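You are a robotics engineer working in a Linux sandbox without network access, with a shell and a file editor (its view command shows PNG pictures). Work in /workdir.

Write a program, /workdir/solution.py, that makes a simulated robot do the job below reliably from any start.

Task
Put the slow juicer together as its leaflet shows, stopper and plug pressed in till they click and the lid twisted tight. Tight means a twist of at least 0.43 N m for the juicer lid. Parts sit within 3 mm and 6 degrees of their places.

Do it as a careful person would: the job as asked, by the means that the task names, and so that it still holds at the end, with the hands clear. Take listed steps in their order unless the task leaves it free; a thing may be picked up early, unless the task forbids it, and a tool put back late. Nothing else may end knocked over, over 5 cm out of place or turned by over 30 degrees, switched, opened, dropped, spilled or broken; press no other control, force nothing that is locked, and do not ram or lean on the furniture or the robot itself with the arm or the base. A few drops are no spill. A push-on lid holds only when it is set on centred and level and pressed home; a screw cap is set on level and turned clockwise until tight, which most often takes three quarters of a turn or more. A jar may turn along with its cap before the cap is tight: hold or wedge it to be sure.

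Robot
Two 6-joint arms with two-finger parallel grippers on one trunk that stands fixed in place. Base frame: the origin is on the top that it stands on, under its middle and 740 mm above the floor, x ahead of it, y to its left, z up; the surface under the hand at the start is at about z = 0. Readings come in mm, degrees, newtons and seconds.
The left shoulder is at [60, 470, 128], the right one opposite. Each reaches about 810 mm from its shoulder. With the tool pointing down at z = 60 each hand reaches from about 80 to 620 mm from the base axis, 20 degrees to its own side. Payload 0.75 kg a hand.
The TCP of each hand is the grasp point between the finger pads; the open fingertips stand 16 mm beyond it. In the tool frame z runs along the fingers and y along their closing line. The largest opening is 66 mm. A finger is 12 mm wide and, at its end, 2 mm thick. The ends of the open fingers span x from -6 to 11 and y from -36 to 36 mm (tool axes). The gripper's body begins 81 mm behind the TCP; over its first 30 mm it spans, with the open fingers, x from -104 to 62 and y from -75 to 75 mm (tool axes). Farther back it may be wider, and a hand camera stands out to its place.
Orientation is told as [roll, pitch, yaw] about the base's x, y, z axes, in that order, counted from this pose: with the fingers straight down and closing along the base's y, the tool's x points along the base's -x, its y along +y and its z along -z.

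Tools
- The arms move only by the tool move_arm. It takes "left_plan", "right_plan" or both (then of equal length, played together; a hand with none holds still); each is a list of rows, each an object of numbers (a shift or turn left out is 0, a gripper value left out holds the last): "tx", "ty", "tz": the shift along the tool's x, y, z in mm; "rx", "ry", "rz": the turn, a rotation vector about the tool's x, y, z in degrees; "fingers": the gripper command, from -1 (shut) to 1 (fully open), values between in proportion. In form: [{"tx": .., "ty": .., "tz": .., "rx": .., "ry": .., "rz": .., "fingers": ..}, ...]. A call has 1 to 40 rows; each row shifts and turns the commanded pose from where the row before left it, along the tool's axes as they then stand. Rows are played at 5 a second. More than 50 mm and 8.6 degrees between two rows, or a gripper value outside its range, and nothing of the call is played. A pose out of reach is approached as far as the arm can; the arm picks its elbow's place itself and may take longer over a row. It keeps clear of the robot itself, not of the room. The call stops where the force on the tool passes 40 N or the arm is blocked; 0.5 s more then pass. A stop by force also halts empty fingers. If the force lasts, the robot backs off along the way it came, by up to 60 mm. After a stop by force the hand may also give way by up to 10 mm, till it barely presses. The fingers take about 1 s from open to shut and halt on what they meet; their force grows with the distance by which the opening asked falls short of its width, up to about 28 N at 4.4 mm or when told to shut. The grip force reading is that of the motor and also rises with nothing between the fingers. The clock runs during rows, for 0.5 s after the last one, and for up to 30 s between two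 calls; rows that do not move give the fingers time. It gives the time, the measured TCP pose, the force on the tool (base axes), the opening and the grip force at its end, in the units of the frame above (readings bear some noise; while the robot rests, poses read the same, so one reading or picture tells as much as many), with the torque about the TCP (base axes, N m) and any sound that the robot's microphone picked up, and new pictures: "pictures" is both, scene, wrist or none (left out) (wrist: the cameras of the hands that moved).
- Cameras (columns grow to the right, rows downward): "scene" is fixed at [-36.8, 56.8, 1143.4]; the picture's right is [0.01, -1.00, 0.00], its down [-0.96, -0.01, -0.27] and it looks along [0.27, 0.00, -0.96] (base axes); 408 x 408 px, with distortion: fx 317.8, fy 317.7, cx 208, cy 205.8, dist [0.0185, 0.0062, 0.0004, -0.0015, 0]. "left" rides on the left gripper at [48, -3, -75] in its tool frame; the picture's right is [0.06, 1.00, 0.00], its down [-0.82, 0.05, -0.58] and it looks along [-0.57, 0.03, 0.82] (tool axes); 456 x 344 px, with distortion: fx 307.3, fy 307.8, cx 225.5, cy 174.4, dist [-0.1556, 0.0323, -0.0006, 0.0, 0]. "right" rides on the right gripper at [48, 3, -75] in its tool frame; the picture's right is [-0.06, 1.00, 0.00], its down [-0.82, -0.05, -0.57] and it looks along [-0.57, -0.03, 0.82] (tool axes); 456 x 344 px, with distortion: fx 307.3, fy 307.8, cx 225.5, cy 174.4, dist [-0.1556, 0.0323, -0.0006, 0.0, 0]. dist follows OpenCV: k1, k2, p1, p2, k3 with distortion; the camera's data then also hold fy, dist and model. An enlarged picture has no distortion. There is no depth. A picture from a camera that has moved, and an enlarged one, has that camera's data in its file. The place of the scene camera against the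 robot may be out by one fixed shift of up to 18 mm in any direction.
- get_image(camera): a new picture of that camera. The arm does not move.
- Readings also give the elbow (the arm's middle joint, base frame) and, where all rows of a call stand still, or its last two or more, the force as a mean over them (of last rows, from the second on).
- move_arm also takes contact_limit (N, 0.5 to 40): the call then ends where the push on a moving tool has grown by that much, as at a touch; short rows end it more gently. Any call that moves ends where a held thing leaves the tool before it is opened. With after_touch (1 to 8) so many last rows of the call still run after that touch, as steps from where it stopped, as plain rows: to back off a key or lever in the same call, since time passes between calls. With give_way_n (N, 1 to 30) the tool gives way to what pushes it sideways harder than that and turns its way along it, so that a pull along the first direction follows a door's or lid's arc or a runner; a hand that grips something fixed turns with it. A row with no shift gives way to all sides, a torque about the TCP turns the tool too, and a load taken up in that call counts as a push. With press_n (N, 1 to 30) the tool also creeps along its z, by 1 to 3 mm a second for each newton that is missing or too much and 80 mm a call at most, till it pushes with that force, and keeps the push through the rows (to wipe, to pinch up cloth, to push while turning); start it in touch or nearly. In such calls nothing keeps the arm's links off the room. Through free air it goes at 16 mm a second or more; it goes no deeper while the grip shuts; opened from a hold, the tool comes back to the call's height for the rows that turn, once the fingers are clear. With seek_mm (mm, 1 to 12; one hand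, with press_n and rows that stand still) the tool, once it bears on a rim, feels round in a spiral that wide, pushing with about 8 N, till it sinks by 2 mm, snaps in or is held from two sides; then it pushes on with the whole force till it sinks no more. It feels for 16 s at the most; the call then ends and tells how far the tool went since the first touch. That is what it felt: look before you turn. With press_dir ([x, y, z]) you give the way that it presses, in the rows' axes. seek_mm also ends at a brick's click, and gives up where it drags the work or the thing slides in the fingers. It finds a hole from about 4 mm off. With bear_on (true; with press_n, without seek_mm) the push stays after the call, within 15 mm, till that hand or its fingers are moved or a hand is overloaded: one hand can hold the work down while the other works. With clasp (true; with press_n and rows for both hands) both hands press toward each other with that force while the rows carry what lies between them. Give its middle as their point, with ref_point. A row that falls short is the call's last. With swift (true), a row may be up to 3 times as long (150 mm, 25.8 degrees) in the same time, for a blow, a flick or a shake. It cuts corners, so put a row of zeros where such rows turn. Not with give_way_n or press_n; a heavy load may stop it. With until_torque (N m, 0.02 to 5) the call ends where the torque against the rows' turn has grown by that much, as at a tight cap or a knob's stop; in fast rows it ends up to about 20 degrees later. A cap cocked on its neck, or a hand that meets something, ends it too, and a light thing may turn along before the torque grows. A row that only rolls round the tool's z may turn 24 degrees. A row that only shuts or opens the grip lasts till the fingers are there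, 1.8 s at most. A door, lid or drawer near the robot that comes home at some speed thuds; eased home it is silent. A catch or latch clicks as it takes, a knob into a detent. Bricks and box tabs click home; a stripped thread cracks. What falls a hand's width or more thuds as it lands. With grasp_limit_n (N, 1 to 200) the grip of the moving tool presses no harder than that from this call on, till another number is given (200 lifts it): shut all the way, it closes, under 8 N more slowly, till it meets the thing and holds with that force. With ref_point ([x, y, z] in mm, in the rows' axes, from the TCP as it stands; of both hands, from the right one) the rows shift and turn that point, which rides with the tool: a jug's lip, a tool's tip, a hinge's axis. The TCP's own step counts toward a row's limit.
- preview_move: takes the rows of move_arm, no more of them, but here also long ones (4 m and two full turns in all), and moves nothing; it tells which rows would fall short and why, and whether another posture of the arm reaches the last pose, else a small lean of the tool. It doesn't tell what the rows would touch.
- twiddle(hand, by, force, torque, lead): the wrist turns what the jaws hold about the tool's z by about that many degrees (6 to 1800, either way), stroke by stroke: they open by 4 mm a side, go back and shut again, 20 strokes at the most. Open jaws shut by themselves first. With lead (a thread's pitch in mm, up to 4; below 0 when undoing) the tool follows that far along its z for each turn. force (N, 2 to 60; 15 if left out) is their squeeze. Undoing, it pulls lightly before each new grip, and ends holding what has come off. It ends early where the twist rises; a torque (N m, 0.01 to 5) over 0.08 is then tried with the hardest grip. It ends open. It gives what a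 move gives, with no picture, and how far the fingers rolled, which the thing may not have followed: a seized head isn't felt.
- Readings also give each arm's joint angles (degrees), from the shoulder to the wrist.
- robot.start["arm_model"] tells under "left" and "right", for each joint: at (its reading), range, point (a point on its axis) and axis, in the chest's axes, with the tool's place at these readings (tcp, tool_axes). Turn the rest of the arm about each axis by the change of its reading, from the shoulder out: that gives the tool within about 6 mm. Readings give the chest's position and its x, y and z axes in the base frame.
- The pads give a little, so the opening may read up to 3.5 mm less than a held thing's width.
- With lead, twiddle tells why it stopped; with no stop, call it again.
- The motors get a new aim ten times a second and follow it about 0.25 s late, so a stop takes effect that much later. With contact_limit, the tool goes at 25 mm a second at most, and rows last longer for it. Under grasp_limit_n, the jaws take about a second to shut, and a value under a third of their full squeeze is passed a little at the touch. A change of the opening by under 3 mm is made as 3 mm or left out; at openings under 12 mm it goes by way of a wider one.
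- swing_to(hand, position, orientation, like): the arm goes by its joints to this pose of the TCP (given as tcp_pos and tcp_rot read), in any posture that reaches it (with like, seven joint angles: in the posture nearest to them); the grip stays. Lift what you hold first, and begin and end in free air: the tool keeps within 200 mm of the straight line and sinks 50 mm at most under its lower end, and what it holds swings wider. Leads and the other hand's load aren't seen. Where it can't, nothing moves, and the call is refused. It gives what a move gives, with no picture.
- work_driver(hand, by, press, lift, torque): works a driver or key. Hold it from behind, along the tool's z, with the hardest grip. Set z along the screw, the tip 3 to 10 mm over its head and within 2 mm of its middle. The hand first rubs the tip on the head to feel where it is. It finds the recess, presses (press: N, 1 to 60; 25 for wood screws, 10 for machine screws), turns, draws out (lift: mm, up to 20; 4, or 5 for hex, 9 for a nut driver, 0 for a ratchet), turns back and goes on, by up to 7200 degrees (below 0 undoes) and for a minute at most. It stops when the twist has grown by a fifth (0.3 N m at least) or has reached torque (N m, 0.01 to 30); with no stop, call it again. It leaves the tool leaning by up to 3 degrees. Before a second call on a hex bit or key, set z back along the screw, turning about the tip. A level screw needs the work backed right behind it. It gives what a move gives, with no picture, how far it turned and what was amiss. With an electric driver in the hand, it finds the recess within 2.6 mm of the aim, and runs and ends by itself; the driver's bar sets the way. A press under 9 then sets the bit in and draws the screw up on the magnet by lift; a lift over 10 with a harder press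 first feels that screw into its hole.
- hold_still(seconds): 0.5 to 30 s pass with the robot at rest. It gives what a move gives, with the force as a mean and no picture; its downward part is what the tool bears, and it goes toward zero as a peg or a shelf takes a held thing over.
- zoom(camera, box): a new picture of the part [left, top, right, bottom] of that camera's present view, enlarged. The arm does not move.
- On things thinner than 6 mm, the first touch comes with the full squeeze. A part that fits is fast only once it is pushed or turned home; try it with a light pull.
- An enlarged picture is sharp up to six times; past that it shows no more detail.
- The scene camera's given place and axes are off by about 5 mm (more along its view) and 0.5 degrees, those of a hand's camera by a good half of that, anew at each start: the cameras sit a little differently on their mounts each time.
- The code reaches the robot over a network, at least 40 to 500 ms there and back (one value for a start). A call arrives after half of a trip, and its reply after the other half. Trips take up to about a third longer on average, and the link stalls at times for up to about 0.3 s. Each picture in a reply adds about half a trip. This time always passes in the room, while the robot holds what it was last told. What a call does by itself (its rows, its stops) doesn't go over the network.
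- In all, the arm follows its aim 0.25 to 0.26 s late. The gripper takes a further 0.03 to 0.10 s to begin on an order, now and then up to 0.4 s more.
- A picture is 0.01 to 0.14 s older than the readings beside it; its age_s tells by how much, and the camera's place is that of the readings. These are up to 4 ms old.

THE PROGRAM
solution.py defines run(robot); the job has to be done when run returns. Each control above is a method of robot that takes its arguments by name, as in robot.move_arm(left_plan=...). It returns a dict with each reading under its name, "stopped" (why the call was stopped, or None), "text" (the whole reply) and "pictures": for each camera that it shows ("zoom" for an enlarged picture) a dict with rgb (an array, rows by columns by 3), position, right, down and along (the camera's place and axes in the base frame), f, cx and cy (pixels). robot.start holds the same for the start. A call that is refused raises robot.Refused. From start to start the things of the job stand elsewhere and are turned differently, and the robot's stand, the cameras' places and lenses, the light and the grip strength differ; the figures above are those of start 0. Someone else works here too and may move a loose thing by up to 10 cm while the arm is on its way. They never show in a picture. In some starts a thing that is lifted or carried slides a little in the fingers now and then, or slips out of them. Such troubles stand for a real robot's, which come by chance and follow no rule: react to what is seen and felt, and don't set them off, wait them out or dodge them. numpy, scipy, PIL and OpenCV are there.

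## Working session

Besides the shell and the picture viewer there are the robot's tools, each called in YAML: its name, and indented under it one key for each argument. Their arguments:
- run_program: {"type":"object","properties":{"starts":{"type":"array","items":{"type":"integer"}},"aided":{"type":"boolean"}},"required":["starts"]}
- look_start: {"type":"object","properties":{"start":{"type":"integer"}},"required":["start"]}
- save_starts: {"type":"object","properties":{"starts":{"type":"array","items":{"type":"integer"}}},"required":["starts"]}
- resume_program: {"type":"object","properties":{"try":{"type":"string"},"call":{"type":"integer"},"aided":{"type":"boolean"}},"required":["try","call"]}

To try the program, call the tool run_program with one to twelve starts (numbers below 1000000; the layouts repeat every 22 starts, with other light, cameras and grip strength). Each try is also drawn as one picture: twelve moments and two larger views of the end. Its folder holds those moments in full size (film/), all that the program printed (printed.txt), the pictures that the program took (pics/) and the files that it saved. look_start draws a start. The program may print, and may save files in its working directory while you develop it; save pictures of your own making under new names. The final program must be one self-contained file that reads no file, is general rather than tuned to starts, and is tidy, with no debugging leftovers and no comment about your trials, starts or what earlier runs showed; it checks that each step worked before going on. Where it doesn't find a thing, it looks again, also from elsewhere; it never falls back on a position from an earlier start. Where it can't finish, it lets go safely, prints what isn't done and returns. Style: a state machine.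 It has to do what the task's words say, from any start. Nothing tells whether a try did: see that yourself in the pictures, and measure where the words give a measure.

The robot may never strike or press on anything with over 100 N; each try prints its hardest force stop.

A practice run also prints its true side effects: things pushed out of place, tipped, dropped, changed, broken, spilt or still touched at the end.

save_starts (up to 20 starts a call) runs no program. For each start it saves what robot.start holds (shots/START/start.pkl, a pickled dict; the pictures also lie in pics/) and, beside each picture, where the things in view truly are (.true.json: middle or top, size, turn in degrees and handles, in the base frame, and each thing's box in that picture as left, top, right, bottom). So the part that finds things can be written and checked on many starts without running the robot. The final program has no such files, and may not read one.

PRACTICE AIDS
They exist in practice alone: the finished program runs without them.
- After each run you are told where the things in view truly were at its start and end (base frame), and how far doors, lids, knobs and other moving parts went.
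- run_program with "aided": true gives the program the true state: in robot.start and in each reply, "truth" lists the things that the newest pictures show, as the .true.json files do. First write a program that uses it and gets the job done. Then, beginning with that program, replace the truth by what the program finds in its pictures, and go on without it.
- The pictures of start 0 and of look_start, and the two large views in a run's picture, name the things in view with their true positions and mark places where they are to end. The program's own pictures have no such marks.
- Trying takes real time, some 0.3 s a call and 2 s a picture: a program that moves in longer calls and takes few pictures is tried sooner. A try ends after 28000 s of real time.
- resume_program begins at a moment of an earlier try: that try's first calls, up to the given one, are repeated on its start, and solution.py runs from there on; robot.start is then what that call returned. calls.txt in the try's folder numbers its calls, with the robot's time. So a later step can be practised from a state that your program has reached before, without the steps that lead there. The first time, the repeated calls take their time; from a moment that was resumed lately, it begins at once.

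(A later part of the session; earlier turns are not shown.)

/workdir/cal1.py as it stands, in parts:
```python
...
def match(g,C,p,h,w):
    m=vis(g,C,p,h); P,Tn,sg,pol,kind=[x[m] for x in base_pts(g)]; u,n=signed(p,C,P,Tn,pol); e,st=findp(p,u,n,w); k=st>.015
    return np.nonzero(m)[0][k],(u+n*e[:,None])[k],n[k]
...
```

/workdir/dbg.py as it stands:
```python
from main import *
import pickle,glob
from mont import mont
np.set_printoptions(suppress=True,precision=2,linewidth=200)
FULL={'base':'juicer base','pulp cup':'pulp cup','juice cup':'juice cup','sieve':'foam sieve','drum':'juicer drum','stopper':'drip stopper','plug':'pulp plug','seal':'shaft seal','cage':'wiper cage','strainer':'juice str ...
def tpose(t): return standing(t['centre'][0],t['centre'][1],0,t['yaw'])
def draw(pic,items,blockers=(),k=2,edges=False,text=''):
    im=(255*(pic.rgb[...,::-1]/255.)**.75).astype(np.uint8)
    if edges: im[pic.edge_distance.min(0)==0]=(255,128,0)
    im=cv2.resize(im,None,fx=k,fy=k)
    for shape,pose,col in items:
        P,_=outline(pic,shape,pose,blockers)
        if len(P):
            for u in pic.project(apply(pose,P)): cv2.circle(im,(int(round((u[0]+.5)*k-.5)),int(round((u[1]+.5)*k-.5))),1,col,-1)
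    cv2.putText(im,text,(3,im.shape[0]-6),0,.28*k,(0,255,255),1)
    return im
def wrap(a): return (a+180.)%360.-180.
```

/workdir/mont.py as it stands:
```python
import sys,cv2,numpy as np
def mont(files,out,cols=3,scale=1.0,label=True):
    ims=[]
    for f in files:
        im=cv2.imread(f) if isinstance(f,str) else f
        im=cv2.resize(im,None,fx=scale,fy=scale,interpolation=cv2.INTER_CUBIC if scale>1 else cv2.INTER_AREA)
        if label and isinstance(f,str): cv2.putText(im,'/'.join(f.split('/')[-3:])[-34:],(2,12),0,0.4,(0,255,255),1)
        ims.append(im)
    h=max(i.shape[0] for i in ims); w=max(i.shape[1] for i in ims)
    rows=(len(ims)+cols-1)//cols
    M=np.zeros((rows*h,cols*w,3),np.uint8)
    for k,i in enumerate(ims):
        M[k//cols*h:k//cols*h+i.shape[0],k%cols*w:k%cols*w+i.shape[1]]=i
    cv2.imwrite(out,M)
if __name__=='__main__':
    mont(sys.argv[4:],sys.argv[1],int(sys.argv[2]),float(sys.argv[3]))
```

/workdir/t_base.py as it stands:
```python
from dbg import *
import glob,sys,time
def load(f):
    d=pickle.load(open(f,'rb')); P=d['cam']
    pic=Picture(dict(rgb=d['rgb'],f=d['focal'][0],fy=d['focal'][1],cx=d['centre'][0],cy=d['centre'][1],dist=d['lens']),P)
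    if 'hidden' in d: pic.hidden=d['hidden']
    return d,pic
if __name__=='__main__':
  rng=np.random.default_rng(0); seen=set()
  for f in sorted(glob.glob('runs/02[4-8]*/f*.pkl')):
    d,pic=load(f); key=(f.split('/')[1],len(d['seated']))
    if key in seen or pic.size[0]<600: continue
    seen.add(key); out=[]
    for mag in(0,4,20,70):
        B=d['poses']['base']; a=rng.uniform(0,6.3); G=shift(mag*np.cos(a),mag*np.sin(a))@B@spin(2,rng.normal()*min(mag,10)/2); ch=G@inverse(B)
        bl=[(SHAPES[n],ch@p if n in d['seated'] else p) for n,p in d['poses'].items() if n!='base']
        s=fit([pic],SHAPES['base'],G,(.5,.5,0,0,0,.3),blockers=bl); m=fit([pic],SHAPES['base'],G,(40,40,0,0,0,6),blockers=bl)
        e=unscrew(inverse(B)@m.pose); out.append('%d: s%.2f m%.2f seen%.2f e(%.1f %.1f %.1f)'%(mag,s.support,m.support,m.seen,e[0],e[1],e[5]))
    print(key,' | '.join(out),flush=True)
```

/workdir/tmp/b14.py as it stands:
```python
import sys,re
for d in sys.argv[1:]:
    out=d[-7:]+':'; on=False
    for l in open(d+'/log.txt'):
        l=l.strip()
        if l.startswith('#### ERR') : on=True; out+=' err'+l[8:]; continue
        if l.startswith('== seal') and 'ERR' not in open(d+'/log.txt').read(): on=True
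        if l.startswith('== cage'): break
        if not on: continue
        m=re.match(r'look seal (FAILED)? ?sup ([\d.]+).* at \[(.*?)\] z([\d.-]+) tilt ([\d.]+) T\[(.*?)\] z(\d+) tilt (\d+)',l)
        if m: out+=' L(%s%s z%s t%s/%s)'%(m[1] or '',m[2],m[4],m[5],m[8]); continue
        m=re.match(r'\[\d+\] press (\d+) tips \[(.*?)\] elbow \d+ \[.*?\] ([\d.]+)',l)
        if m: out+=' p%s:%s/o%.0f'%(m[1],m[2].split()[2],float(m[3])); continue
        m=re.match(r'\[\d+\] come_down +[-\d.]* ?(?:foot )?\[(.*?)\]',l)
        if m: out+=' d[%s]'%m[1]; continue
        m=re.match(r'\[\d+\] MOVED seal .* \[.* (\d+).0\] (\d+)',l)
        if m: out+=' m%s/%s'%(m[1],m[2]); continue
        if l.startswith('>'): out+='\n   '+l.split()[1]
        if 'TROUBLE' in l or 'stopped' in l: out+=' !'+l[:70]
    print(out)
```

run_program:
  starts: [7,27,29,33,2,9,28,31]
  aided: true

```text
start 7: the program ran to its end; ended at 157 s after 81 calls; force stops 0; side effects: none; picture: runs/042_start7/film.png
truly, at the start (base frame, mm): juicer base middle [348.0, -46.0, 69.0], turned -87.0 degrees; juice cup middle [297.0, -338.0, 35.0], turned -91.0 degrees; pulp cup middle [313.0, -457.0, 35.0], turned -117.0 degrees; foam sieve middle [108.0, -203.0, 12.0], turned 71.0 degrees; juicer drum middle [515.0, 170.0, 25.0], turned -87.0 degrees; shaft seal middle [128.0, 64.0, 5.0], turned -92.0 degrees; wiper cage middle [478.0, -370.0, 28.0], turned -91.0 degrees; juice strainer middle [521.0, -48.0, 33.0], turned 21.0 degrees; juicer auger middle [618.0, -402.0, 35.0], turned 68.0 degrees; feed hopper middle [515.0, -206.0, 18.0], turned -76.0 degrees; food pusher middle [203.0, 36.0, 40.0], turned 2.0 degrees; drip stopper middle [231.0, -187.0, 11.0], turned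 -174.0 degrees; pulp plug middle [226.0, 107.0, 11.0], turned -62.0 degrees; juicer lid middle [343.0, 314.0, 46.0], turned 128.0 degrees; juicer leaflet middle [688.0, -57.0, 133.0], turned -90.0 degrees
truly, at the end (base frame, mm): juicer base middle [348.0, -46.0, 69.0], turned -87.0 degrees; juice cup middle [297.0, -338.0, 35.0], turned -91.0 degrees; pulp cup middle [313.0, -457.0, 35.0], turned -117.0 degrees; foam sieve middle [108.0, -203.0, 12.0], turned 71.0 degrees; juicer drum middle [515.0, 170.0, 25.0], turned -87.0 degrees; shaft seal middle [349.0, -46.0, 110.0], turned -58.0 degrees; wiper cage middle [478.0, -370.0, 28.0], turned -91.0 degrees; juice strainer middle [521.0, -48.0, 33.0], turned 21.0 degrees; juicer auger middle [618.0, -402.0, 35.0], turned 68.0 degrees; feed hopper middle [515.0, -206.0, 18.0], turned -76.0 degrees; food pusher middle [203.0, 36.0, 40.0], turned 2.0 degrees; drip stopper middle [231.0, -187.0, 11.0], turned -174.0 degrees; pulp plug middle [226.0, 107.0, 11.0], turned -62.0 degrees; juicer lid middle [343.0, 314.0, 46.0], turned 128.0 degrees; juicer leaflet middle [688.0, -57.0, 133.0], turned -90.0 degrees
Not done: the cage is not in its place.
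Not done: the strainer is not in its place.
Not done: the auger is not in its place.
Not done: the lid is not in its place.
Not done: the hopper is not in its place.
Not done: the pusher is not in its place.

start 27: the program ran to its end; ended at 193 s after 69 calls; force stops 0; side effects: none; picture: runs/042_start27/film.png
truly, at the start (base frame, mm): juicer base middle [285.0, -52.0, 69.0], turned -93.0 degrees; juice cup middle [261.0, -330.0, 35.0], turned -107.0 degrees; pulp cup middle [242.0, -459.0, 35.0], turned 1.0 degrees; foam sieve middle [75.0, -294.0, 12.0], turned 123.0 degrees; juicer drum middle [460.0, 116.0, 25.0], turned -84.0 degrees; shaft seal middle [445.0, -127.0, 5.0], turned -67.0 degrees; wiper cage middle [387.0, -355.0, 28.0], turned -90.0 degrees; juice strainer middle [525.0, -365.0, 33.0], turned 171.0 degrees; juicer auger middle [353.0, -486.0, 35.0], turned 125.0 degrees; feed hopper middle [455.0, -229.0, 18.0], turned -95.0 degrees; food pusher middle [104.0, 128.0, 40.0], turned -88.0 degrees; drip stopper middle [120.0, -31.0, 11.0], turned 37.0 degrees; pulp plug middle [83.0, -102.0, 11.0], turned -142.0 degrees; juicer lid middle [235.0, 268.0, 46.0], turned -169.0 degrees; puzzle slider middle [325.0, 480.0, 14.0], turned -90.0 degrees; locking bone middle [235.0, 480.0, 11.0], turned -90.0 degrees
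truly, at the end (base frame, mm): juicer base middle [285.0, -52.0, 69.0], turned -93.0 degrees; juice cup middle [261.0, -330.0, 35.0], turned -107.0 degrees; pulp cup middle [242.0, -459.0, 35.0], turned 1.0 degrees; foam sieve middle [75.0, -294.0, 12.0], turned 123.0 degrees; juicer drum middle [460.0, 116.0, 25.0], turned -84.0 degrees; shaft seal middle [509.0, -192.0, 5.0], turned -73.0 degrees; wiper cage middle [387.0, -355.0, 28.0], turned -90.0 degrees; juice strainer middle [525.0, -365.0, 33.0], turned 171.0 degrees; juicer auger middle [353.0, -486.0, 35.0], turned 125.0 degrees; feed hopper middle [455.0, -229.0, 18.0], turned -95.0 degrees; food pusher middle [104.0, 128.0, 40.0], turned -88.0 degrees; drip stopper middle [120.0, -31.0, 11.0], turned 37.0 degrees; pulp plug middle [83.0, -102.0, 11.0], turned -142.0 degrees; juicer lid middle [235.0, 268.0, 46.0], turned -169.0 degrees; puzzle board middle [310.0, 810.0, 33.0], turned -90.0 degrees; feeder leaflet middle [429.0, -950.0, 133.0], turned -90.0 degrees
approach: the seal is not where it was
approach: the seal is not where it was
grasp: the seal is not where it was
Not done: the seal is not in its place.
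Not done: the cage is not in its place.
Not done: the strainer is not in its place.
Not done: the auger is not in its place.
Not done: the lid is not in its place.
Not done: the hopper is not in its place.
Not done: the pusher is not in its place.

start 29: the program ran to its end; ended at 143 s after 76 calls; force stops 0; side effects: none; picture: runs/042_start29/film.png
truly, at the start (base frame, mm): juicer base middle [348.0, -46.0, 69.0], turned -87.0 degrees; juice cup middle [297.0, -338.0, 35.0], turned -91.0 degrees; pulp cup middle [313.0, -457.0, 35.0], turned -117.0 degrees; foam sieve middle [108.0, -203.0, 12.0], turned 71.0 degrees; juicer drum middle [515.0, 170.0, 25.0], turned -87.0 degrees; shaft seal middle [128.0, 64.0, 5.0], turned -92.0 degrees; wiper cage middle [478.0, -370.0, 28.0], turned -91.0 degrees; juice strainer middle [521.0, -48.0, 33.0], turned 21.0 degrees; juicer auger middle [618.0, -402.0, 35.0], turned 68.0 degrees; feed hopper middle [515.0, -206.0, 18.0], turned -76.0 degrees; food pusher middle [203.0, 36.0, 40.0], turned 2.0 degrees; drip stopper middle [231.0, -187.0, 11.0], turned -174.0 degrees; pulp plug middle [226.0, 107.0, 11.0], turned -62.0 degrees; juicer lid middle [343.0, 314.0, 46.0], turned 128.0 degrees; puzzle slider middle [375.0, 480.0, 14.0], turned -90.0 degrees; puzzle slider middle [375.0, 565.0, 14.0], turned -90.0 degrees
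truly, at the end (base frame, mm): juicer base middle [348.0, -46.0, 69.0], turned -87.0 degrees; juice cup middle [297.0, -338.0, 35.0], turned -91.0 degrees; pulp cup middle [313.0, -457.0, 35.0], turned -117.0 degrees; foam sieve middle [108.0, -203.0, 12.0], turned 71.0 degrees; juicer drum middle [515.0, 170.0, 25.0], turned -87.0 degrees; shaft seal middle [349.0, -46.0, 110.0], turned -73.0 degrees; wiper cage middle [478.0, -370.0, 28.0], turned -91.0 degrees; juice strainer middle [521.0, -48.0, 33.0], turned 21.0 degrees; juicer auger middle [618.0, -402.0, 35.0], turned 68.0 degrees; feed hopper middle [515.0, -206.0, 18.0], turned -76.0 degrees; food pusher middle [203.0, 36.0, 40.0], turned 2.0 degrees; drip stopper middle [231.0, -187.0, 11.0], turned -174.0 degrees; pulp plug middle [226.0, 107.0, 11.0], turned -62.0 degrees; juicer lid middle [343.0, 314.0, 46.0], turned 128.0 degrees; puzzle board middle [360.0, 810.0, 33.0], turned -90.0 degrees; juicer leaflet middle [688.0, -57.0, 133.0], turned -90.0 degrees
Not done: the cage is not in its place.
Not done: the strainer is not in its place.
Not done: the auger is not in its place.
Not done: the lid is not in its place.
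Not done: the hopper is not in its place.
Not done: the pusher is not in its place.

start 33: the program ran to its end; ended at 135 s after 77 calls; force stops 0; side effects: none; picture: runs/042_start33/film.png
truly, at the start (base frame, mm): juicer base middle [316.0, -68.0, 69.0], turned -88.0 degrees; juice cup middle [201.0, -364.0, 35.0], turned -13.0 degrees; pulp cup middle [205.0, -494.0, 35.0], turned -75.0 degrees; foam sieve middle [139.0, -177.0, 12.0], turned 162.0 degrees; juicer drum middle [475.0, 190.0, 25.0], turned -90.0 degrees; shaft seal middle [146.0, -57.0, 5.0], turned -68.0 degrees; wiper cage middle [386.0, -331.0, 28.0], turned -106.0 degrees; juice strainer middle [650.0, -369.0, 33.0], turned 115.0 degrees; juicer auger middle [389.0, -454.0, 35.0], turned 111.0 degrees; feed hopper middle [475.0, -200.0, 18.0], turned -90.0 degrees; food pusher middle [142.0, 31.0, 40.0], turned 45.0 degrees; drip stopper middle [471.0, -40.0, 11.0], turned -68.0 degrees; pulp plug middle [284.0, -353.0, 11.0], turned -167.0 degrees; juicer lid middle [149.0, 243.0, 46.0], turned 113.0 degrees; puzzle slider middle [325.0, 480.0, 14.0], turned -90.0 degrees; locking bone middle [235.0, 480.0, 11.0], turned -90.0 degrees
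truly, at the end (base frame, mm): juicer base middle [316.0, -68.0, 69.0], turned -88.0 degrees; juice cup middle [201.0, -364.0, 35.0], turned -13.0 degrees; foam sieve middle [139.0, -177.0, 12.0], turned 162.0 degrees; juicer drum middle [475.0, 190.0, 25.0], turned -90.0 degrees; shaft seal middle [316.0, -67.0, 110.0], turned -78.0 degrees; wiper cage middle [386.0, -331.0, 28.0], turned -106.0 degrees; juice strainer middle [650.0, -369.0, 33.0], turned 115.0 degrees; juicer auger middle [389.0, -454.0, 35.0], turned 111.0 degrees; feed hopper middle [475.0, -200.0, 18.0], turned -90.0 degrees; food pusher middle [142.0, 31.0, 40.0], turned 45.0 degrees; drip stopper middle [471.0, -40.0, 11.0], turned -68.0 degrees; juicer lid middle [149.0, 243.0, 46.0], turned 113.0 degrees; puzzle board middle [310.0, 810.0, 33.0], turned -90.0 degrees; juicer leaflet middle [634.0, -70.0, 133.0], turned -90.0 degrees; hiding cup middle [465.0, 840.0, 21.0], turned -90.0 degrees; hiding cup middle [465.0, 920.0, 21.0], turned -90.0 degrees
Not done: the cage is not in its place.
Not done: the strainer is not in its place.
Not done: the auger is not in its place.
Not done: the lid is not in its place.
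Not done: the hopper is not in its place.
Not done: the pusher is not in its place.

start 2: the program ran to its end; ended at 189 s after 109 calls; force stops 0; side effects: none; picture: runs/042_start2/film.png
truly, at the start (base frame, mm): juicer base middle [370.0, -70.0, 69.0], turned -90.0 degrees; juice cup middle [185.0, -383.0, 35.0], turned 1.0 degrees; pulp cup middle [291.0, -330.0, 35.0], turned 14.0 degrees; foam sieve middle [221.0, -174.0, 12.0], turned -157.0 degrees; juicer drum middle [525.0, 190.0, 25.0], turned -90.0 degrees; shaft seal middle [518.0, -45.0, 5.0], turned -54.0 degrees; wiper cage middle [457.0, -325.0, 28.0], turned -94.0 degrees; juice strainer middle [636.0, -415.0, 33.0], turned 118.0 degrees; juicer auger middle [493.0, -447.0, 35.0], turned -176.0 degrees; feed hopper middle [525.0, -200.0, 18.0], turned -90.0 degrees; food pusher middle [104.0, 69.0, 40.0], turned -53.0 degrees; drip stopper middle [498.0, -106.0, 11.0], turned 148.0 degrees; pulp plug middle [237.0, -11.0, 11.0], turned -87.0 degrees; juicer lid middle [346.0, 214.0, 46.0], turned 169.0 degrees; locking bone middle [285.0, 480.0, 11.0], turned -90.0 degrees; puzzle slider middle [375.0, 480.0, 14.0], turned -90.0 degrees
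truly, at the end (base frame, mm): juicer base middle [370.0, -70.0, 69.0], turned -90.0 degrees; juice cup middle [185.0, -383.0, 35.0], turned 1.0 degrees; pulp cup middle [291.0, -330.0, 35.0], turned 14.0 degrees; foam sieve middle [221.0, -174.0, 12.0], turned -157.0 degrees; juicer drum middle [525.0, 190.0, 25.0], turned -90.0 degrees; shaft seal middle [371.0, -70.0, 110.0], turned -25.0 degrees; wiper cage middle [457.0, -325.0, 28.0], turned -94.0 degrees; juice strainer middle [636.0, -415.0, 33.0], turned 118.0 degrees; juicer auger middle [493.0, -447.0, 35.0], turned -176.0 degrees; feed hopper middle [525.0, -200.0, 18.0], turned -90.0 degrees; food pusher middle [104.0, 69.0, 40.0], turned -53.0 degrees; pulp plug middle [237.0, -11.0, 11.0], turned -87.0 degrees; juicer lid middle [346.0, 214.0, 46.0], turned 169.0 degrees; juicer leaflet middle [684.0, -70.0, 133.0], turned -90.0 degrees
verify: the seal is 0.1 mm beside and -2.7 mm above its place, tilted by 8 degrees
Not done: the cage is not in its place.
Not done: the strainer is not in its place.
Not done: the auger is not in its place.
Not done: the lid is not in its place.
Not done: the hopper is not in its place.
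Not done: the pusher is not in its place.

start 9: the program ran to its end; ended at 155 s after 85 calls; force stops 0; side effects: none; picture: runs/042_start9/film.png
truly, at the start (base frame, mm): juicer base middle [361.0, -65.0, 69.0], turned -90.0 degrees; juice cup middle [267.0, -417.0, 35.0], turned -94.0 degrees; pulp cup middle [516.0, -340.0, 35.0], turned -160.0 degrees; foam sieve middle [217.0, -182.0, 12.0], turned 110.0 degrees; juicer drum middle [521.0, 203.0, 25.0], turned -90.0 degrees; shaft seal middle [228.0, -43.0, 5.0], turned -127.0 degrees; wiper cage middle [490.0, -500.0, 28.0], turned -118.0 degrees; juice strainer middle [649.0, -372.0, 33.0], turned 163.0 degrees; juicer auger middle [290.0, -329.0, 35.0], turned -88.0 degrees; feed hopper middle [514.0, -227.0, 18.0], turned -92.0 degrees; food pusher middle [307.0, 162.0, 40.0], turned -153.0 degrees; drip stopper middle [155.0, 61.0, 11.0], turned -20.0 degrees; pulp plug middle [245.0, 94.0, 11.0], turned 128.0 degrees; juicer lid middle [357.0, 317.0, 46.0], turned 116.0 degrees; locking bone middle [285.0, 480.0, 11.0], turned -90.0 degrees; puzzle slider middle [375.0, 480.0, 14.0], turned -90.0 degrees
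truly, at the end (base frame, mm): juicer base middle [361.0, -65.0, 69.0], turned -90.0 degrees; juice cup middle [267.0, -417.0, 35.0], turned -94.0 degrees; pulp cup middle [516.0, -340.0, 35.0], turned -160.0 degrees; foam sieve middle [217.0, -182.0, 12.0], turned 110.0 degrees; juicer drum middle [521.0, 203.0, 25.0], turned -90.0 degrees; shaft seal middle [360.0, -65.0, 110.0], turned -87.0 degrees; wiper cage middle [490.0, -500.0, 28.0], turned -118.0 degrees; juice strainer middle [649.0, -372.0, 33.0], turned 163.0 degrees; juicer auger middle [290.0, -329.0, 35.0], turned -88.0 degrees; feed hopper middle [514.0, -227.0, 18.0], turned -92.0 degrees; food pusher middle [307.0, 162.0, 40.0], turned -153.0 degrees; drip stopper middle [155.0, 61.0, 11.0], turned -20.0 degrees; pulp plug middle [245.0, 94.0, 11.0], turned 128.0 degrees; juicer lid middle [357.0, 317.0, 46.0], turned 116.0 degrees; puzzle board middle [360.0, 810.0, 33.0], turned -90.0 degrees; juicer leaflet middle [684.0, -70.0, 133.0], turned -90.0 degrees
Not done: the cage is not in its place.
Not done: the strainer is not in its place.
Not done: the auger is not in its place.
Not done: the lid is not in its place.
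Not done: the hopper is not in its place.
Not done: the pusher is not in its place.

start 28: the program ran to its end; ended at 161 s after 74 calls; force stops 0; side effects: none; picture: runs/042_start28/film.png
truly, at the start (base frame, mm): juicer base middle [308.0, -78.0, 69.0], turned -95.0 degrees; juice cup middle [243.0, -341.0, 35.0], turned -164.0 degrees; pulp cup middle [266.0, -469.0, 35.0], turned -45.0 degrees; foam sieve middle [73.0, -282.0, 12.0], turned 161.0 degrees; juicer drum middle [452.0, 251.0, 25.0], turned -89.0 degrees; shaft seal middle [168.0, 23.0, 5.0], turned 114.0 degrees; wiper cage middle [380.0, -338.0, 28.0], turned -90.0 degrees; juice strainer middle [582.0, -396.0, 33.0], turned 74.0 degrees; juicer auger middle [456.0, -447.0, 35.0], turned 132.0 degrees; feed hopper middle [463.0, -217.0, 18.0], turned -88.0 degrees; food pusher middle [461.0, -81.0, 40.0], turned -88.0 degrees; drip stopper middle [115.0, -6.0, 11.0], turned 151.0 degrees; pulp plug middle [77.0, -107.0, 11.0], turned 120.0 degrees; juicer lid middle [231.0, 205.0, 46.0], turned 80.0 degrees; puzzle slider middle [325.0, 480.0, 14.0], turned -90.0 degrees; locking bone middle [235.0, 480.0, 11.0], turned -90.0 degrees
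truly, at the end (base frame, mm): juicer base middle [308.0, -78.0, 69.0], turned -95.0 degrees; juice cup middle [243.0, -341.0, 35.0], turned -164.0 degrees; pulp cup middle [266.0, -469.0, 35.0], turned -45.0 degrees; foam sieve middle [73.0, -282.0, 12.0], turned 161.0 degrees; juicer drum middle [452.0, 251.0, 25.0], turned -89.0 degrees; shaft seal middle [309.0, -78.0, 110.0], turned 91.0 degrees; wiper cage middle [380.0, -338.0, 28.0], turned -90.0 degrees; juice strainer middle [582.0, -396.0, 33.0], turned 74.0 degrees; juicer auger middle [456.0, -447.0, 35.0], turned 132.0 degrees; feed hopper middle [463.0, -217.0, 18.0], turned -88.0 degrees; food pusher middle [461.0, -81.0, 40.0], turned -88.0 degrees; drip stopper middle [115.0, -6.0, 11.0], turned 151.0 degrees; pulp plug middle [77.0, -107.0, 11.0], turned 120.0 degrees; juicer lid middle [231.0, 205.0, 46.0], turned 80.0 degrees; puzzle board middle [310.0, 810.0, 33.0], turned -90.0 degrees; juicer leaflet middle [634.0, -70.0, 133.0], turned -90.0 degrees
Not done: the cage is not in its place.
Not done: the strainer is not in its place.
Not done: the auger is not in its place.
Not done: the lid is not in its place.
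Not done: the hopper is not in its place.
Not done: the pusher is not in its place.

start 31: the program ran to its end; ended at 146 s after 77 calls; force stops 0; side effects: none; picture: runs/042_start31/film.png
truly, at the start (base frame, mm): juicer base middle [361.0, -65.0, 69.0], turned -90.0 degrees; juice cup middle [267.0, -417.0, 35.0], turned -94.0 degrees; pulp cup middle [516.0, -340.0, 35.0], turned -160.0 degrees; foam sieve middle [217.0, -182.0, 12.0], turned 110.0 degrees; juicer drum middle [521.0, 203.0, 25.0], turned -90.0 degrees; shaft seal middle [228.0, -43.0, 5.0], turned -127.0 degrees; wiper cage middle [490.0, -500.0, 28.0], turned -118.0 degrees; juice strainer middle [649.0, -372.0, 33.0], turned 163.0 degrees; juicer auger middle [290.0, -329.0, 35.0], turned -88.0 degrees; feed hopper middle [514.0, -227.0, 18.0], turned -92.0 degrees; food pusher middle [307.0, 162.0, 40.0], turned -153.0 degrees; drip stopper middle [155.0, 61.0, 11.0], turned -20.0 degrees; pulp plug middle [245.0, 94.0, 11.0], turned 128.0 degrees; juicer lid middle [357.0, 317.0, 46.0], turned 116.0 degrees; juicer leaflet middle [684.0, -70.0, 133.0], turned -90.0 degrees
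truly, at the end (base frame, mm): juicer base middle [361.0, -65.0, 69.0], turned -90.0 degrees; juice cup middle [267.0, -417.0, 35.0], turned -94.0 degrees; pulp cup middle [516.0, -340.0, 35.0], turned -160.0 degrees; foam sieve middle [217.0, -182.0, 12.0], turned 110.0 degrees; juicer drum middle [521.0, 203.0, 25.0], turned -90.0 degrees; shaft seal middle [361.0, -65.0, 110.0], turned -94.0 degrees; wiper cage middle [490.0, -500.0, 28.0], turned -118.0 degrees; juice strainer middle [649.0, -372.0, 33.0], turned 163.0 degrees; juicer auger middle [290.0, -329.0, 35.0], turned -88.0 degrees; feed hopper middle [514.0, -227.0, 18.0], turned -92.0 degrees; food pusher middle [307.0, 162.0, 40.0], turned -153.0 degrees; drip stopper middle [155.0, 61.0, 11.0], turned -20.0 degrees; pulp plug middle [245.0, 94.0, 11.0], turned 128.0 degrees; juicer lid middle [357.0, 317.0, 46.0], turned 116.0 degrees; juicer leaflet middle [684.0, -70.0, 133.0], turned -90.0 degrees
Not done: the cage is not in its place.
Not done: the strainer is not in its place.
Not done: the auger is not in its place.
Not done: the lid is not in its place.
Not done: the hopper is not in its place.
Not done: the pusher is not in its place.
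```

```bash
cd /workdir; python tmp/b14.py runs/042_*; cut -c1-230 runs/042_start27/log.txt | head -40; ls runs/042_start27/*.jpg
```

```text
_start2: err [0.1 0.7] d[0.8 -1.3 0.9] L(0.79 z133.3 t5.4/6)
   push_seal m136/0 d[-0.6 0.9 18.0] m134/1 p12:28.0/o13 m131/2 p16:25.4/o13 m112/2 p20:6.3/o14 m110/2 p24:4.1/o13 L(0.69 z107.3 t8.0/2) !TROUBLE verify the seal is 0.1 mm beside and -2.7 mm above its place, 
   push_seal d[0.2 0.6 -1.6] p24:4.0/o14 L(0.76 z106.3 t1.7/1)
start27: m5/1 m5/1 L(FAILED0.05 z-0.1 t0.1/1) !TROUBLE approach the seal is not where it was
   recover m5/0
   survey
   inspect L(FAILED0.45 z-0.4 t1.4/0) !TROUBLE approach the seal is not where it was
   recover
   survey
   inspect L(0.57 z-0.2 t1.5/0) L(FAILED0.00 z-0.2 t0.0/0) !TROUBLE grasp the seal is not where it was
   give_up
start28: err [0.7 -0.1] d[-0.5 0.2 3.7] L(0.83 z135.4 t1.2/3)
   push_seal m136/1 d[-0.5 -0.1 19.5] p12:30.3/o13 p16:29.2/o13 m133/2 p20:27.5/o14 m124/3 p23:18.3/o14 m110/3 p26:4.5/o14 p24:4.4/o14 L(0.75 z107.7 t2.3/2)
start29: err [0.7 -0.2] d[-0.3 0.3 3.6] L(0.83 z134.8 t4.3/6)
   push_seal d[-0.5 -0.1 20.8] m134/2 p12:28.1/o14 m120/3 p16:13.9/o14 m110/3 p20:4.5/o14 p24:4.7/o15 L(0.78 z106.2 t2.8/1)
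start31: err [0.1 0.7] d[-0.2 0.3 4.2] L(0.77 z134.7 t6.4/3)
   push_seal m137/1 d[0.0 -0.1 19.6] m128/2 p12:21.6/o13 m110/2 p16:4.0/o13 p24:4.2/o14 L(0.71 z105.7 t1.7/1)
start33: err [-0.6 0.3] d[0.6 -0.1 3.7] L(0.80 z134.7 t7.0/9)
   push_seal m136/1 d[0.5 -0.3 18.2] p12:29.0/o14 p16:28.6/o14 m131/3 p20:24.1/o15 m119/3 p23:11.7/o15 m110/4 p24:3.4/o15 L(0.79 z107.3 t4.0/3)
_start7: err [-0.7 0.2] d[0.4 -0.2 3.8] L(0.87 z135.1 t1.7/3)
   push_seal m137/1 d[0.1 -0.2 19.7] p12:30.5/o14 m134/3 p16:28.3/o14 m126/3 p20:20.3/o15 m113/4 p23:7.0/o15 m110/3 p24:4.5/o15 L(0.76 z106.6 t3.4/3)
_start9: err [-0.4 -0.6] d[0.1 0.8 2.6] L(0.80 z133.7 t1.8/3)
   push_seal m133/1 m131/1 m127/2 m123/2 m119/2 m116/1 d[0.4 0.3 -1.1] m110/0 p24:4.0/o14 L(0.76 z106.1 t2.2/0)
 > survey call 0 t 0 real 0
  find False missing []
 > calibrate call 11 t 11 real 98
 > survey call 11 t 11 real 98
  find True missing []
== seal right lean 0 cost 1.3   call 18 t 11 real 126
    [20] MOVED seal [445.0 -127.0 5.0] [449.0 -132.0 5.0] 1
    [21] MOVED seal [449.0 -132.0 5.0] [481.0 -163.0 5.0] 1
  look seal FAILED sup 0.05 seen 0.79 col 0.16 [3.6 -15.1 -0.1] at [448.7 -143.1] z-0.1 tilt 0.1 T[481.0 -163.0] z0 tilt 1 yaw -77
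 TROUBLE approach the seal is not where it was
 > recover call 21 t 56 real 135
    [22] MOVED seal [481.0 -163.0 5.0] [509.0 -192.0 5.0] 0
 > survey call 22 t 58 real 136
  find True missing [] 
    seal 0.57 at [508.5 -192.8] z0.0 tilt 0 T[509.0 -192.0] z0 tilt 0 yaw -73
 > inspect call 32 t 73 real 153
  inspect seal 3 0.59 ('[508.2 -192.9] z-0.1', 1) T[509.0 -192.0] z0 tilt 0 yaw -73 3s
== seal right lean 20 cost 5.0   call 40 t 107 real 175
  look seal FAILED sup 0.45 seen 0.15 col 0.27 [1.2 -0.1 -0.3] at [509.5 -193.0] z-0.4 tilt 1.4 T[509.0 -192.0] z0 tilt 0 yaw -73
 TROUBLE approach the seal is not where it was
 > recover call 42 t 116 real 180
 > survey call 44 t 121 real 183
  find True missing [] 
    seal 0.58 at [508.5 -192.8] z0.0 tilt 0 T[509.0 -192.0] z0 tilt 0 yaw -73
 > inspect call 53 t 130 real 197
  inspect seal 3 0.61 ('[508.2 -192.9] z-0.0', 1) T[509.0 -192.0] z0 tilt 0 yaw -73 4s
== seal right lean 20 cost 5.1   call 60 t 163 real 219
  look seal  sup 0.57 seen 0.14 col 0.35 [0.2 0.3 -0.2] at [508.5 -192.6] z-0.2 tilt 1.5 T[509.0 -192.0] z0 tilt 0 yaw -73
  look seal FAILED sup 0.00 seen 0.00 col 0.00 [0.0 0.0 0.0] at [508.6 -192.6] z-0.2 tilt 0.0 T[509.0 -192.0] z0 tilt 0 yaw -73
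 TROUBLE grasp the seal is not where it was
 > give_up call 67 t 182 real 230
END t 193 real 237 calls 69
   T[509.0 -192.0] z0 tilt 0 yaw -73
runs/042_start27/d001_find.jpg
runs/042_start27/d002_find.jpg
runs/042_start27/d003_seal_look.jpg
runs/042_start27/d004_find.jpg
runs/042_start27/d005_seal_inspect.jpg
runs/042_start27/d006_seal_inspect.jpg
runs/042_start27/d007_seal_inspect.jpg
runs/042_start27/d008_seal_look.jpg
runs/042_start27/d009_find.jpg
runs/042_start27/d010_seal_inspect.jpg
runs/042_start27/d011_seal_inspect.jpg
runs/042_start27/d012_seal_inspect.jpg
runs/042_start27/d013_seal_look.jpg
runs/042_start27/d014_seal_look.jpg
```

```bash
cd /workdir && python mont.py tmp/m1.png 3 0.55 runs/042_start27/d004* runs/042_start27/d005* runs/042_start27/d006* runs/042_start27/d008* runs/042_start27/d013* runs/042_start27/d014*
```

```text
(no output)
```

View /workdir/tmp/m1.png

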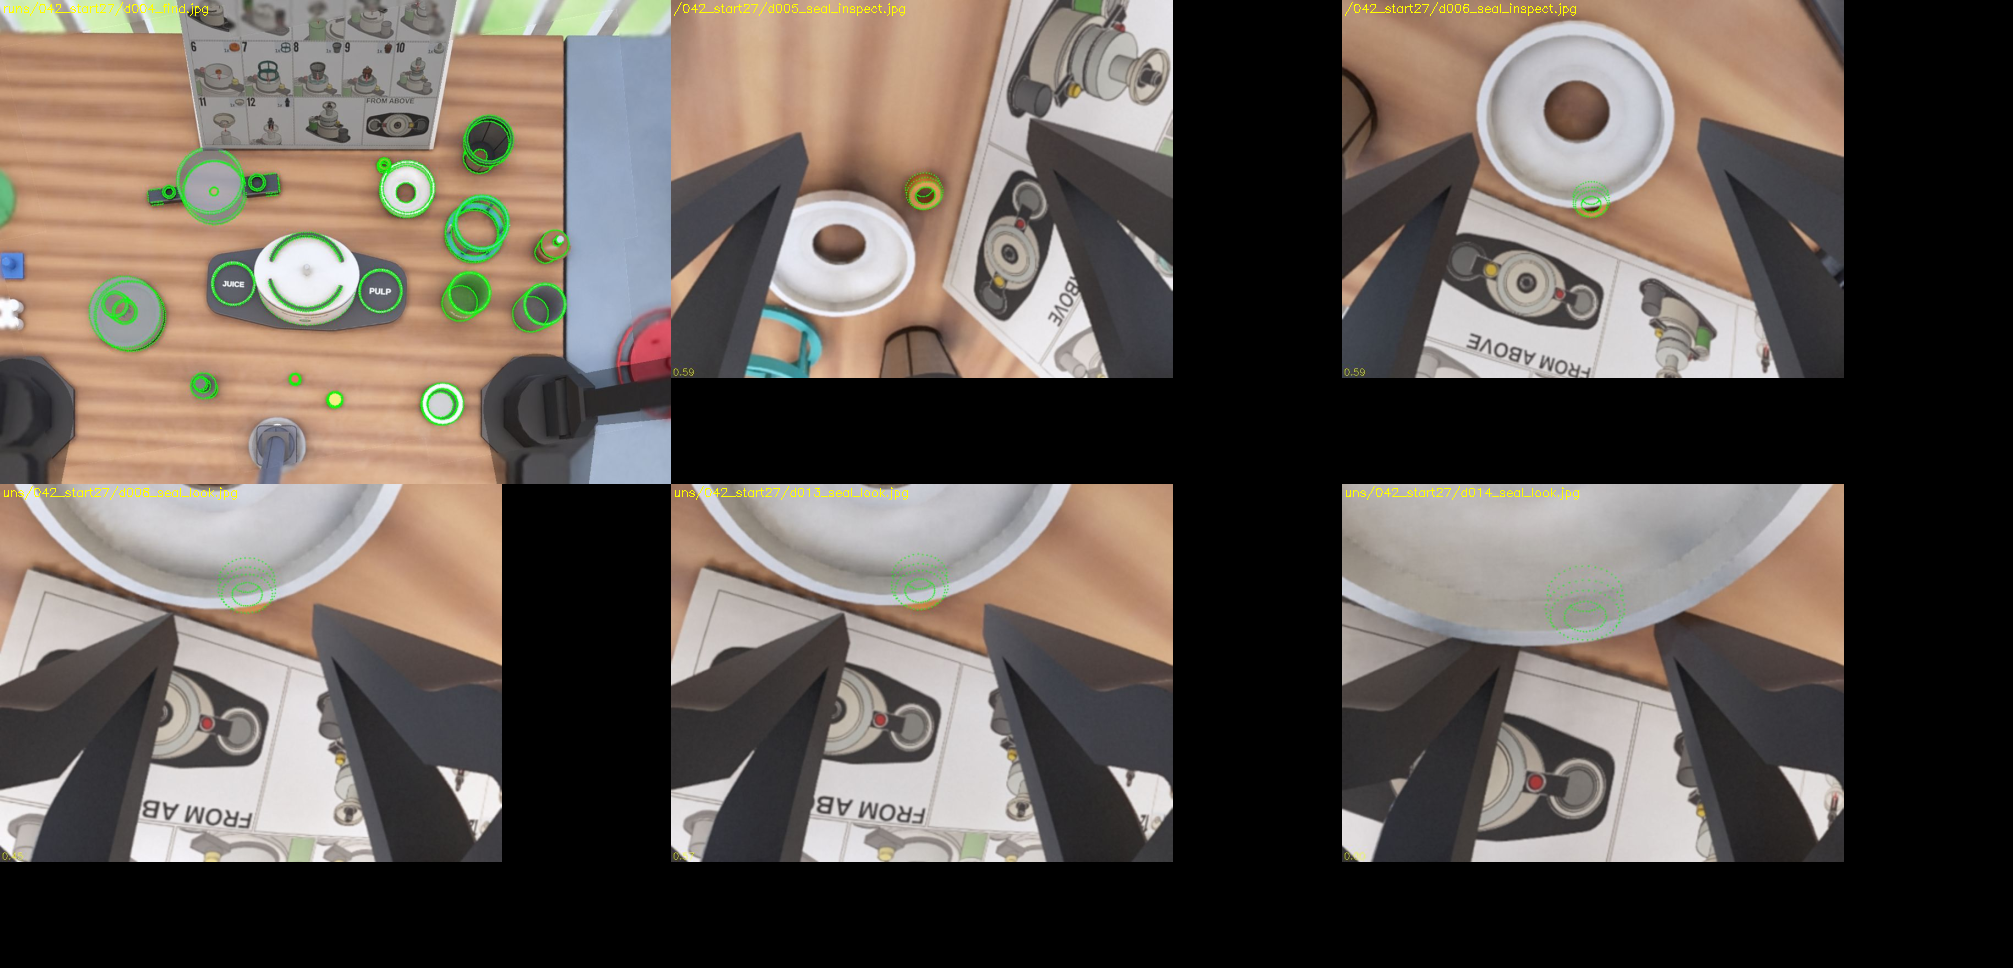

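```bash
cd /workdir && cat tmp/t5.py | head -40; grep -h "MOVED" runs/03[0-9]_*/log.txt | awk '{print}' | python3 -c "
import sys,re
for l in sys.stdin:
    m=re.match(r'\s+\[(\d+)\] MOVED (.*?) \[(.*?)\] \[(.*?)\] (\d+)',l)
    a=[float(x) for x in m[3].split()]; b=[float(x) for x in m[4].split()]
    if abs(a[2]-b[2])<1.5 and int(m[5])<3 and a[2]<48 and (a[0]-b[0])**2+(a[1]-b[1])**2>100: print(l.strip())
" | head -30
```

```text
import sys; sys.path.insert(0,'/workdir')
from t_base import *
for s,name,x,y,tl in [(10,'pulp cup',553,-351,88),(11,'auger',589,-383,77)]:
    st=pickle.load(open(f'/workdir/shots/{s}/start.pkl','rb'))
    class R: start=st
    job=Job(R); c=pickle.load(open('/workdir/tmp/cal3_%s.pkl'%'_'.join('%.0f'%v for v in st['pictures']['scene']['position']),'rb'))
    for a,e in zip(job.arms,c['errors']): a.calibrate(e)
    f=sorted(glob.glob(f'runs/033_start{s}/f*.pkl'))[-1]; d,pic=load(f); room=job.room; room.poses={k:v for k,v in d['poses'].items() if k!=name}; room.leaflet=d['leaflet']
    for a in job.arms: pic.hide(bodies(a)[-2])
    F=Finder(pic,room); room.last_seen[name]=np.array([x+90,y-90,50.]); t0=time.time(); F.find([name],table_points(*TABLE,4),True); P=room.poses.get(name)
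    print(name,(x,y,tl),P is not None and (apply(d['C']@P,(0,0,SHAPES[name].height/2)).round(),round(tilt(P)),'%.2f'%F.confirm(name,P)[0]),'%.0fs'%(time.time()-t0),end=' ')
    c=apply(inverse(d['C']),(x,y,0)); rest=min(SHAPES[name].rests(),key=lambda r:abs(tilt(r)-tl)); room.poses.pop(name,0)
    room.poses[name]=F.candidates(name,[rest],table_points(c[:2]-9,c[:2]+9,2))[0][1]; part=[p for p in PARTS if p.name==name][0]; room.seat=lambda p: room.poses['base']@shift(0,0,130)
    t0=time.time(); m=plan(room,job.arms,part); print(m and (m.arm.side,round(180-tilt(m.grasp)),round(tilt(m.target)),m.target[:2,3].round(),round(m.cost,1)),'%.0fs'%(time.time()-t0))
    if not m: print([(l,sd,round(best_turn(room,job.arms[0],part,room.poses[name],part.grasp(0,l,sd),30,99)[0],1)) for l in (40,50,60,75,90) for sd in(1,-1)],room.poses[name][:3,2],[(n,P[:3,3].round()) for n,P in room.poses.items() if norm(P[:3,3]-room.poses[name][:3,3])<150])
[241] MOVED plug [80.0 -243.0 11.0] [36.0 -276.0 11.0] 0
[19] MOVED pulp cup [206.0 -481.0 35.0] [273.0 -459.0 35.0] 0
[213] MOVED strainer [417.0 -321.0 33.0] [346.0 -351.0 33.0] 0
[213] MOVED plug [176.0 -121.0 11.0] [179.0 -387.0 11.0] 0
[35] MOVED cage [386.0 -331.0 28.0] [329.0 -327.0 28.0] 0
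[35] MOVED plug [284.0 -353.0 11.0] [269.0 -352.0 11.0] 0
[146] MOVED lid [233.0 269.0 46.0] [286.0 246.0 46.0] 0
[148] MOVED lid [286.0 246.0 46.0] [311.0 235.0 46.0] 0
[356] MOVED hopper [514.0 -227.0 18.0] [512.0 -260.0 18.0] 0
[96] MOVED juice cup [257.0 -351.0 35.0] [164.0 -329.0 35.0] 0
[273] MOVED seal [228.0 -43.0 5.0] [198.0 -35.0 5.0] 0
[274] MOVED seal [198.0 -35.0 5.0] [173.0 -27.0 5.0] 0
[159] MOVED sieve [184.0 -210.0 12.0] [162.0 -209.0 12.0] 0
[368] MOVED hopper [465.0 -131.0 18.0] [497.0 -187.0 18.0] 0
[153] MOVED pusher [107.0 53.0 40.0] [95.0 50.0 40.0] 0
[34] MOVED juice cup [243.0 -341.0 35.0] [219.0 -338.0 35.0] 0
[73] MOVED strainer [573.0 -400.0 33.0] [532.0 -452.0 33.0] 0
[179] MOVED sieve [161.0 -211.0 12.0] [125.0 -157.0 12.0] 0
[161] MOVED drum [469.0 189.0 25.0] [456.0 251.0 25.0] 0
[132] MOVED pusher [142.0 31.0 40.0] [126.0 -24.0 40.0] 0
[161] MOVED drum [475.0 190.0 25.0] [453.0 145.0 25.0] 0
```

```bash
cd /workdir && cat t_base.py tmp/t_base.py 2>/dev/null | head -20; ls shots | tr '\n' ' '; ls shots/0 shots/0/pics; python -c "
import json;d=json.load(open('shots/0/pics/000_scene.true.json'));print(str(d)[:600])"; nproc
```

```text
from dbg import *
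import glob,sys,time
def load(f):
    d=pickle.load(open(f,'rb')); P=d['cam']
    pic=Picture(dict(rgb=d['rgb'],f=d['focal'][0],fy=d['focal'][1],cx=d['centre'][0],cy=d['centre'][1],dist=d['lens']),P)
    if 'hidden' in d: pic.hidden=d['hidden']
    return d,pic
if __name__=='__main__':
  rng=np.random.default_rng(0); seen=set()
  for f in sorted(glob.glob('runs/02[4-8]*/f*.pkl')):
    d,pic=load(f); key=(f.split('/')[1],len(d['seated']))
    if key in seen or pic.size[0]<600: continue
    seen.add(key); out=[]
    for mag in(0,4,20,70):
        B=d['poses']['base']; a=rng.uniform(0,6.3); G=shift(mag*np.cos(a),mag*np.sin(a))@B@spin(2,rng.normal()*min(mag,10)/2); ch=G@inverse(B)
        bl=[(SHAPES[n],ch@p if n in d['seated'] else p) for n,p in d['poses'].items() if n!='base']
        s=fit([pic],SHAPES['base'],G,(.5,.5,0,0,0,.3),blockers=bl); m=fit([pic],SHAPES['base'],G,(40,40,0,0,0,6),blockers=bl)
        e=unscrew(inverse(B)@m.pose); out.append('%d: s%.2f m%.2f seen%.2f e(%.1f %.1f %.1f)'%(mag,s.support,m.support,m.seen,e[0],e[1],e[5]))
    print(key,' | '.join(out),flush=True)
0 1 10 11 2 3 4 5 6 7 8 9 shots/0:
pics
start.pkl

shots/0/pics:
000_left.json
000_left.png
000_left.true.json
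000_right.json
000_right.png
000_right.true.json
000_scene.json
000_scene.png
000_scene.true.json
{'time_s': 0.0, 'things': [{'name': 'juicer base', 'centre': [320.0, -70.0, 69.0], 'size': [360.0, 150.0, 138.0], 'yaw': -90.0, 'tilt': 0, 'foot_top_z': [0.0, 138.0], 'box': [194, 169, 291, 215]}, {'name': 'juice cup', 'centre': [201.0, -329.0, 35.0], 'size': [72.0, 72.0, 70.0], 'yaw': 66.0, 'tilt': 0, 'foot_top_z': [0.0, 70.0], 'box': [304, 213, 330, 236]}, {'name': 'pulp cup', 'centre': [373.0, -517.0, 35.0], 'size': [72.0, 72.0, 70.0], 'yaw': -116.0, 'tilt': 0, 'foot_top_z': [0.0, 70.0], 'box': [351, 172, 379, 192]}, {'name': 'foam sieve', 'centre': [182.0, 53.0, 12.0], 'size': [74.0, 74.0,
2
```

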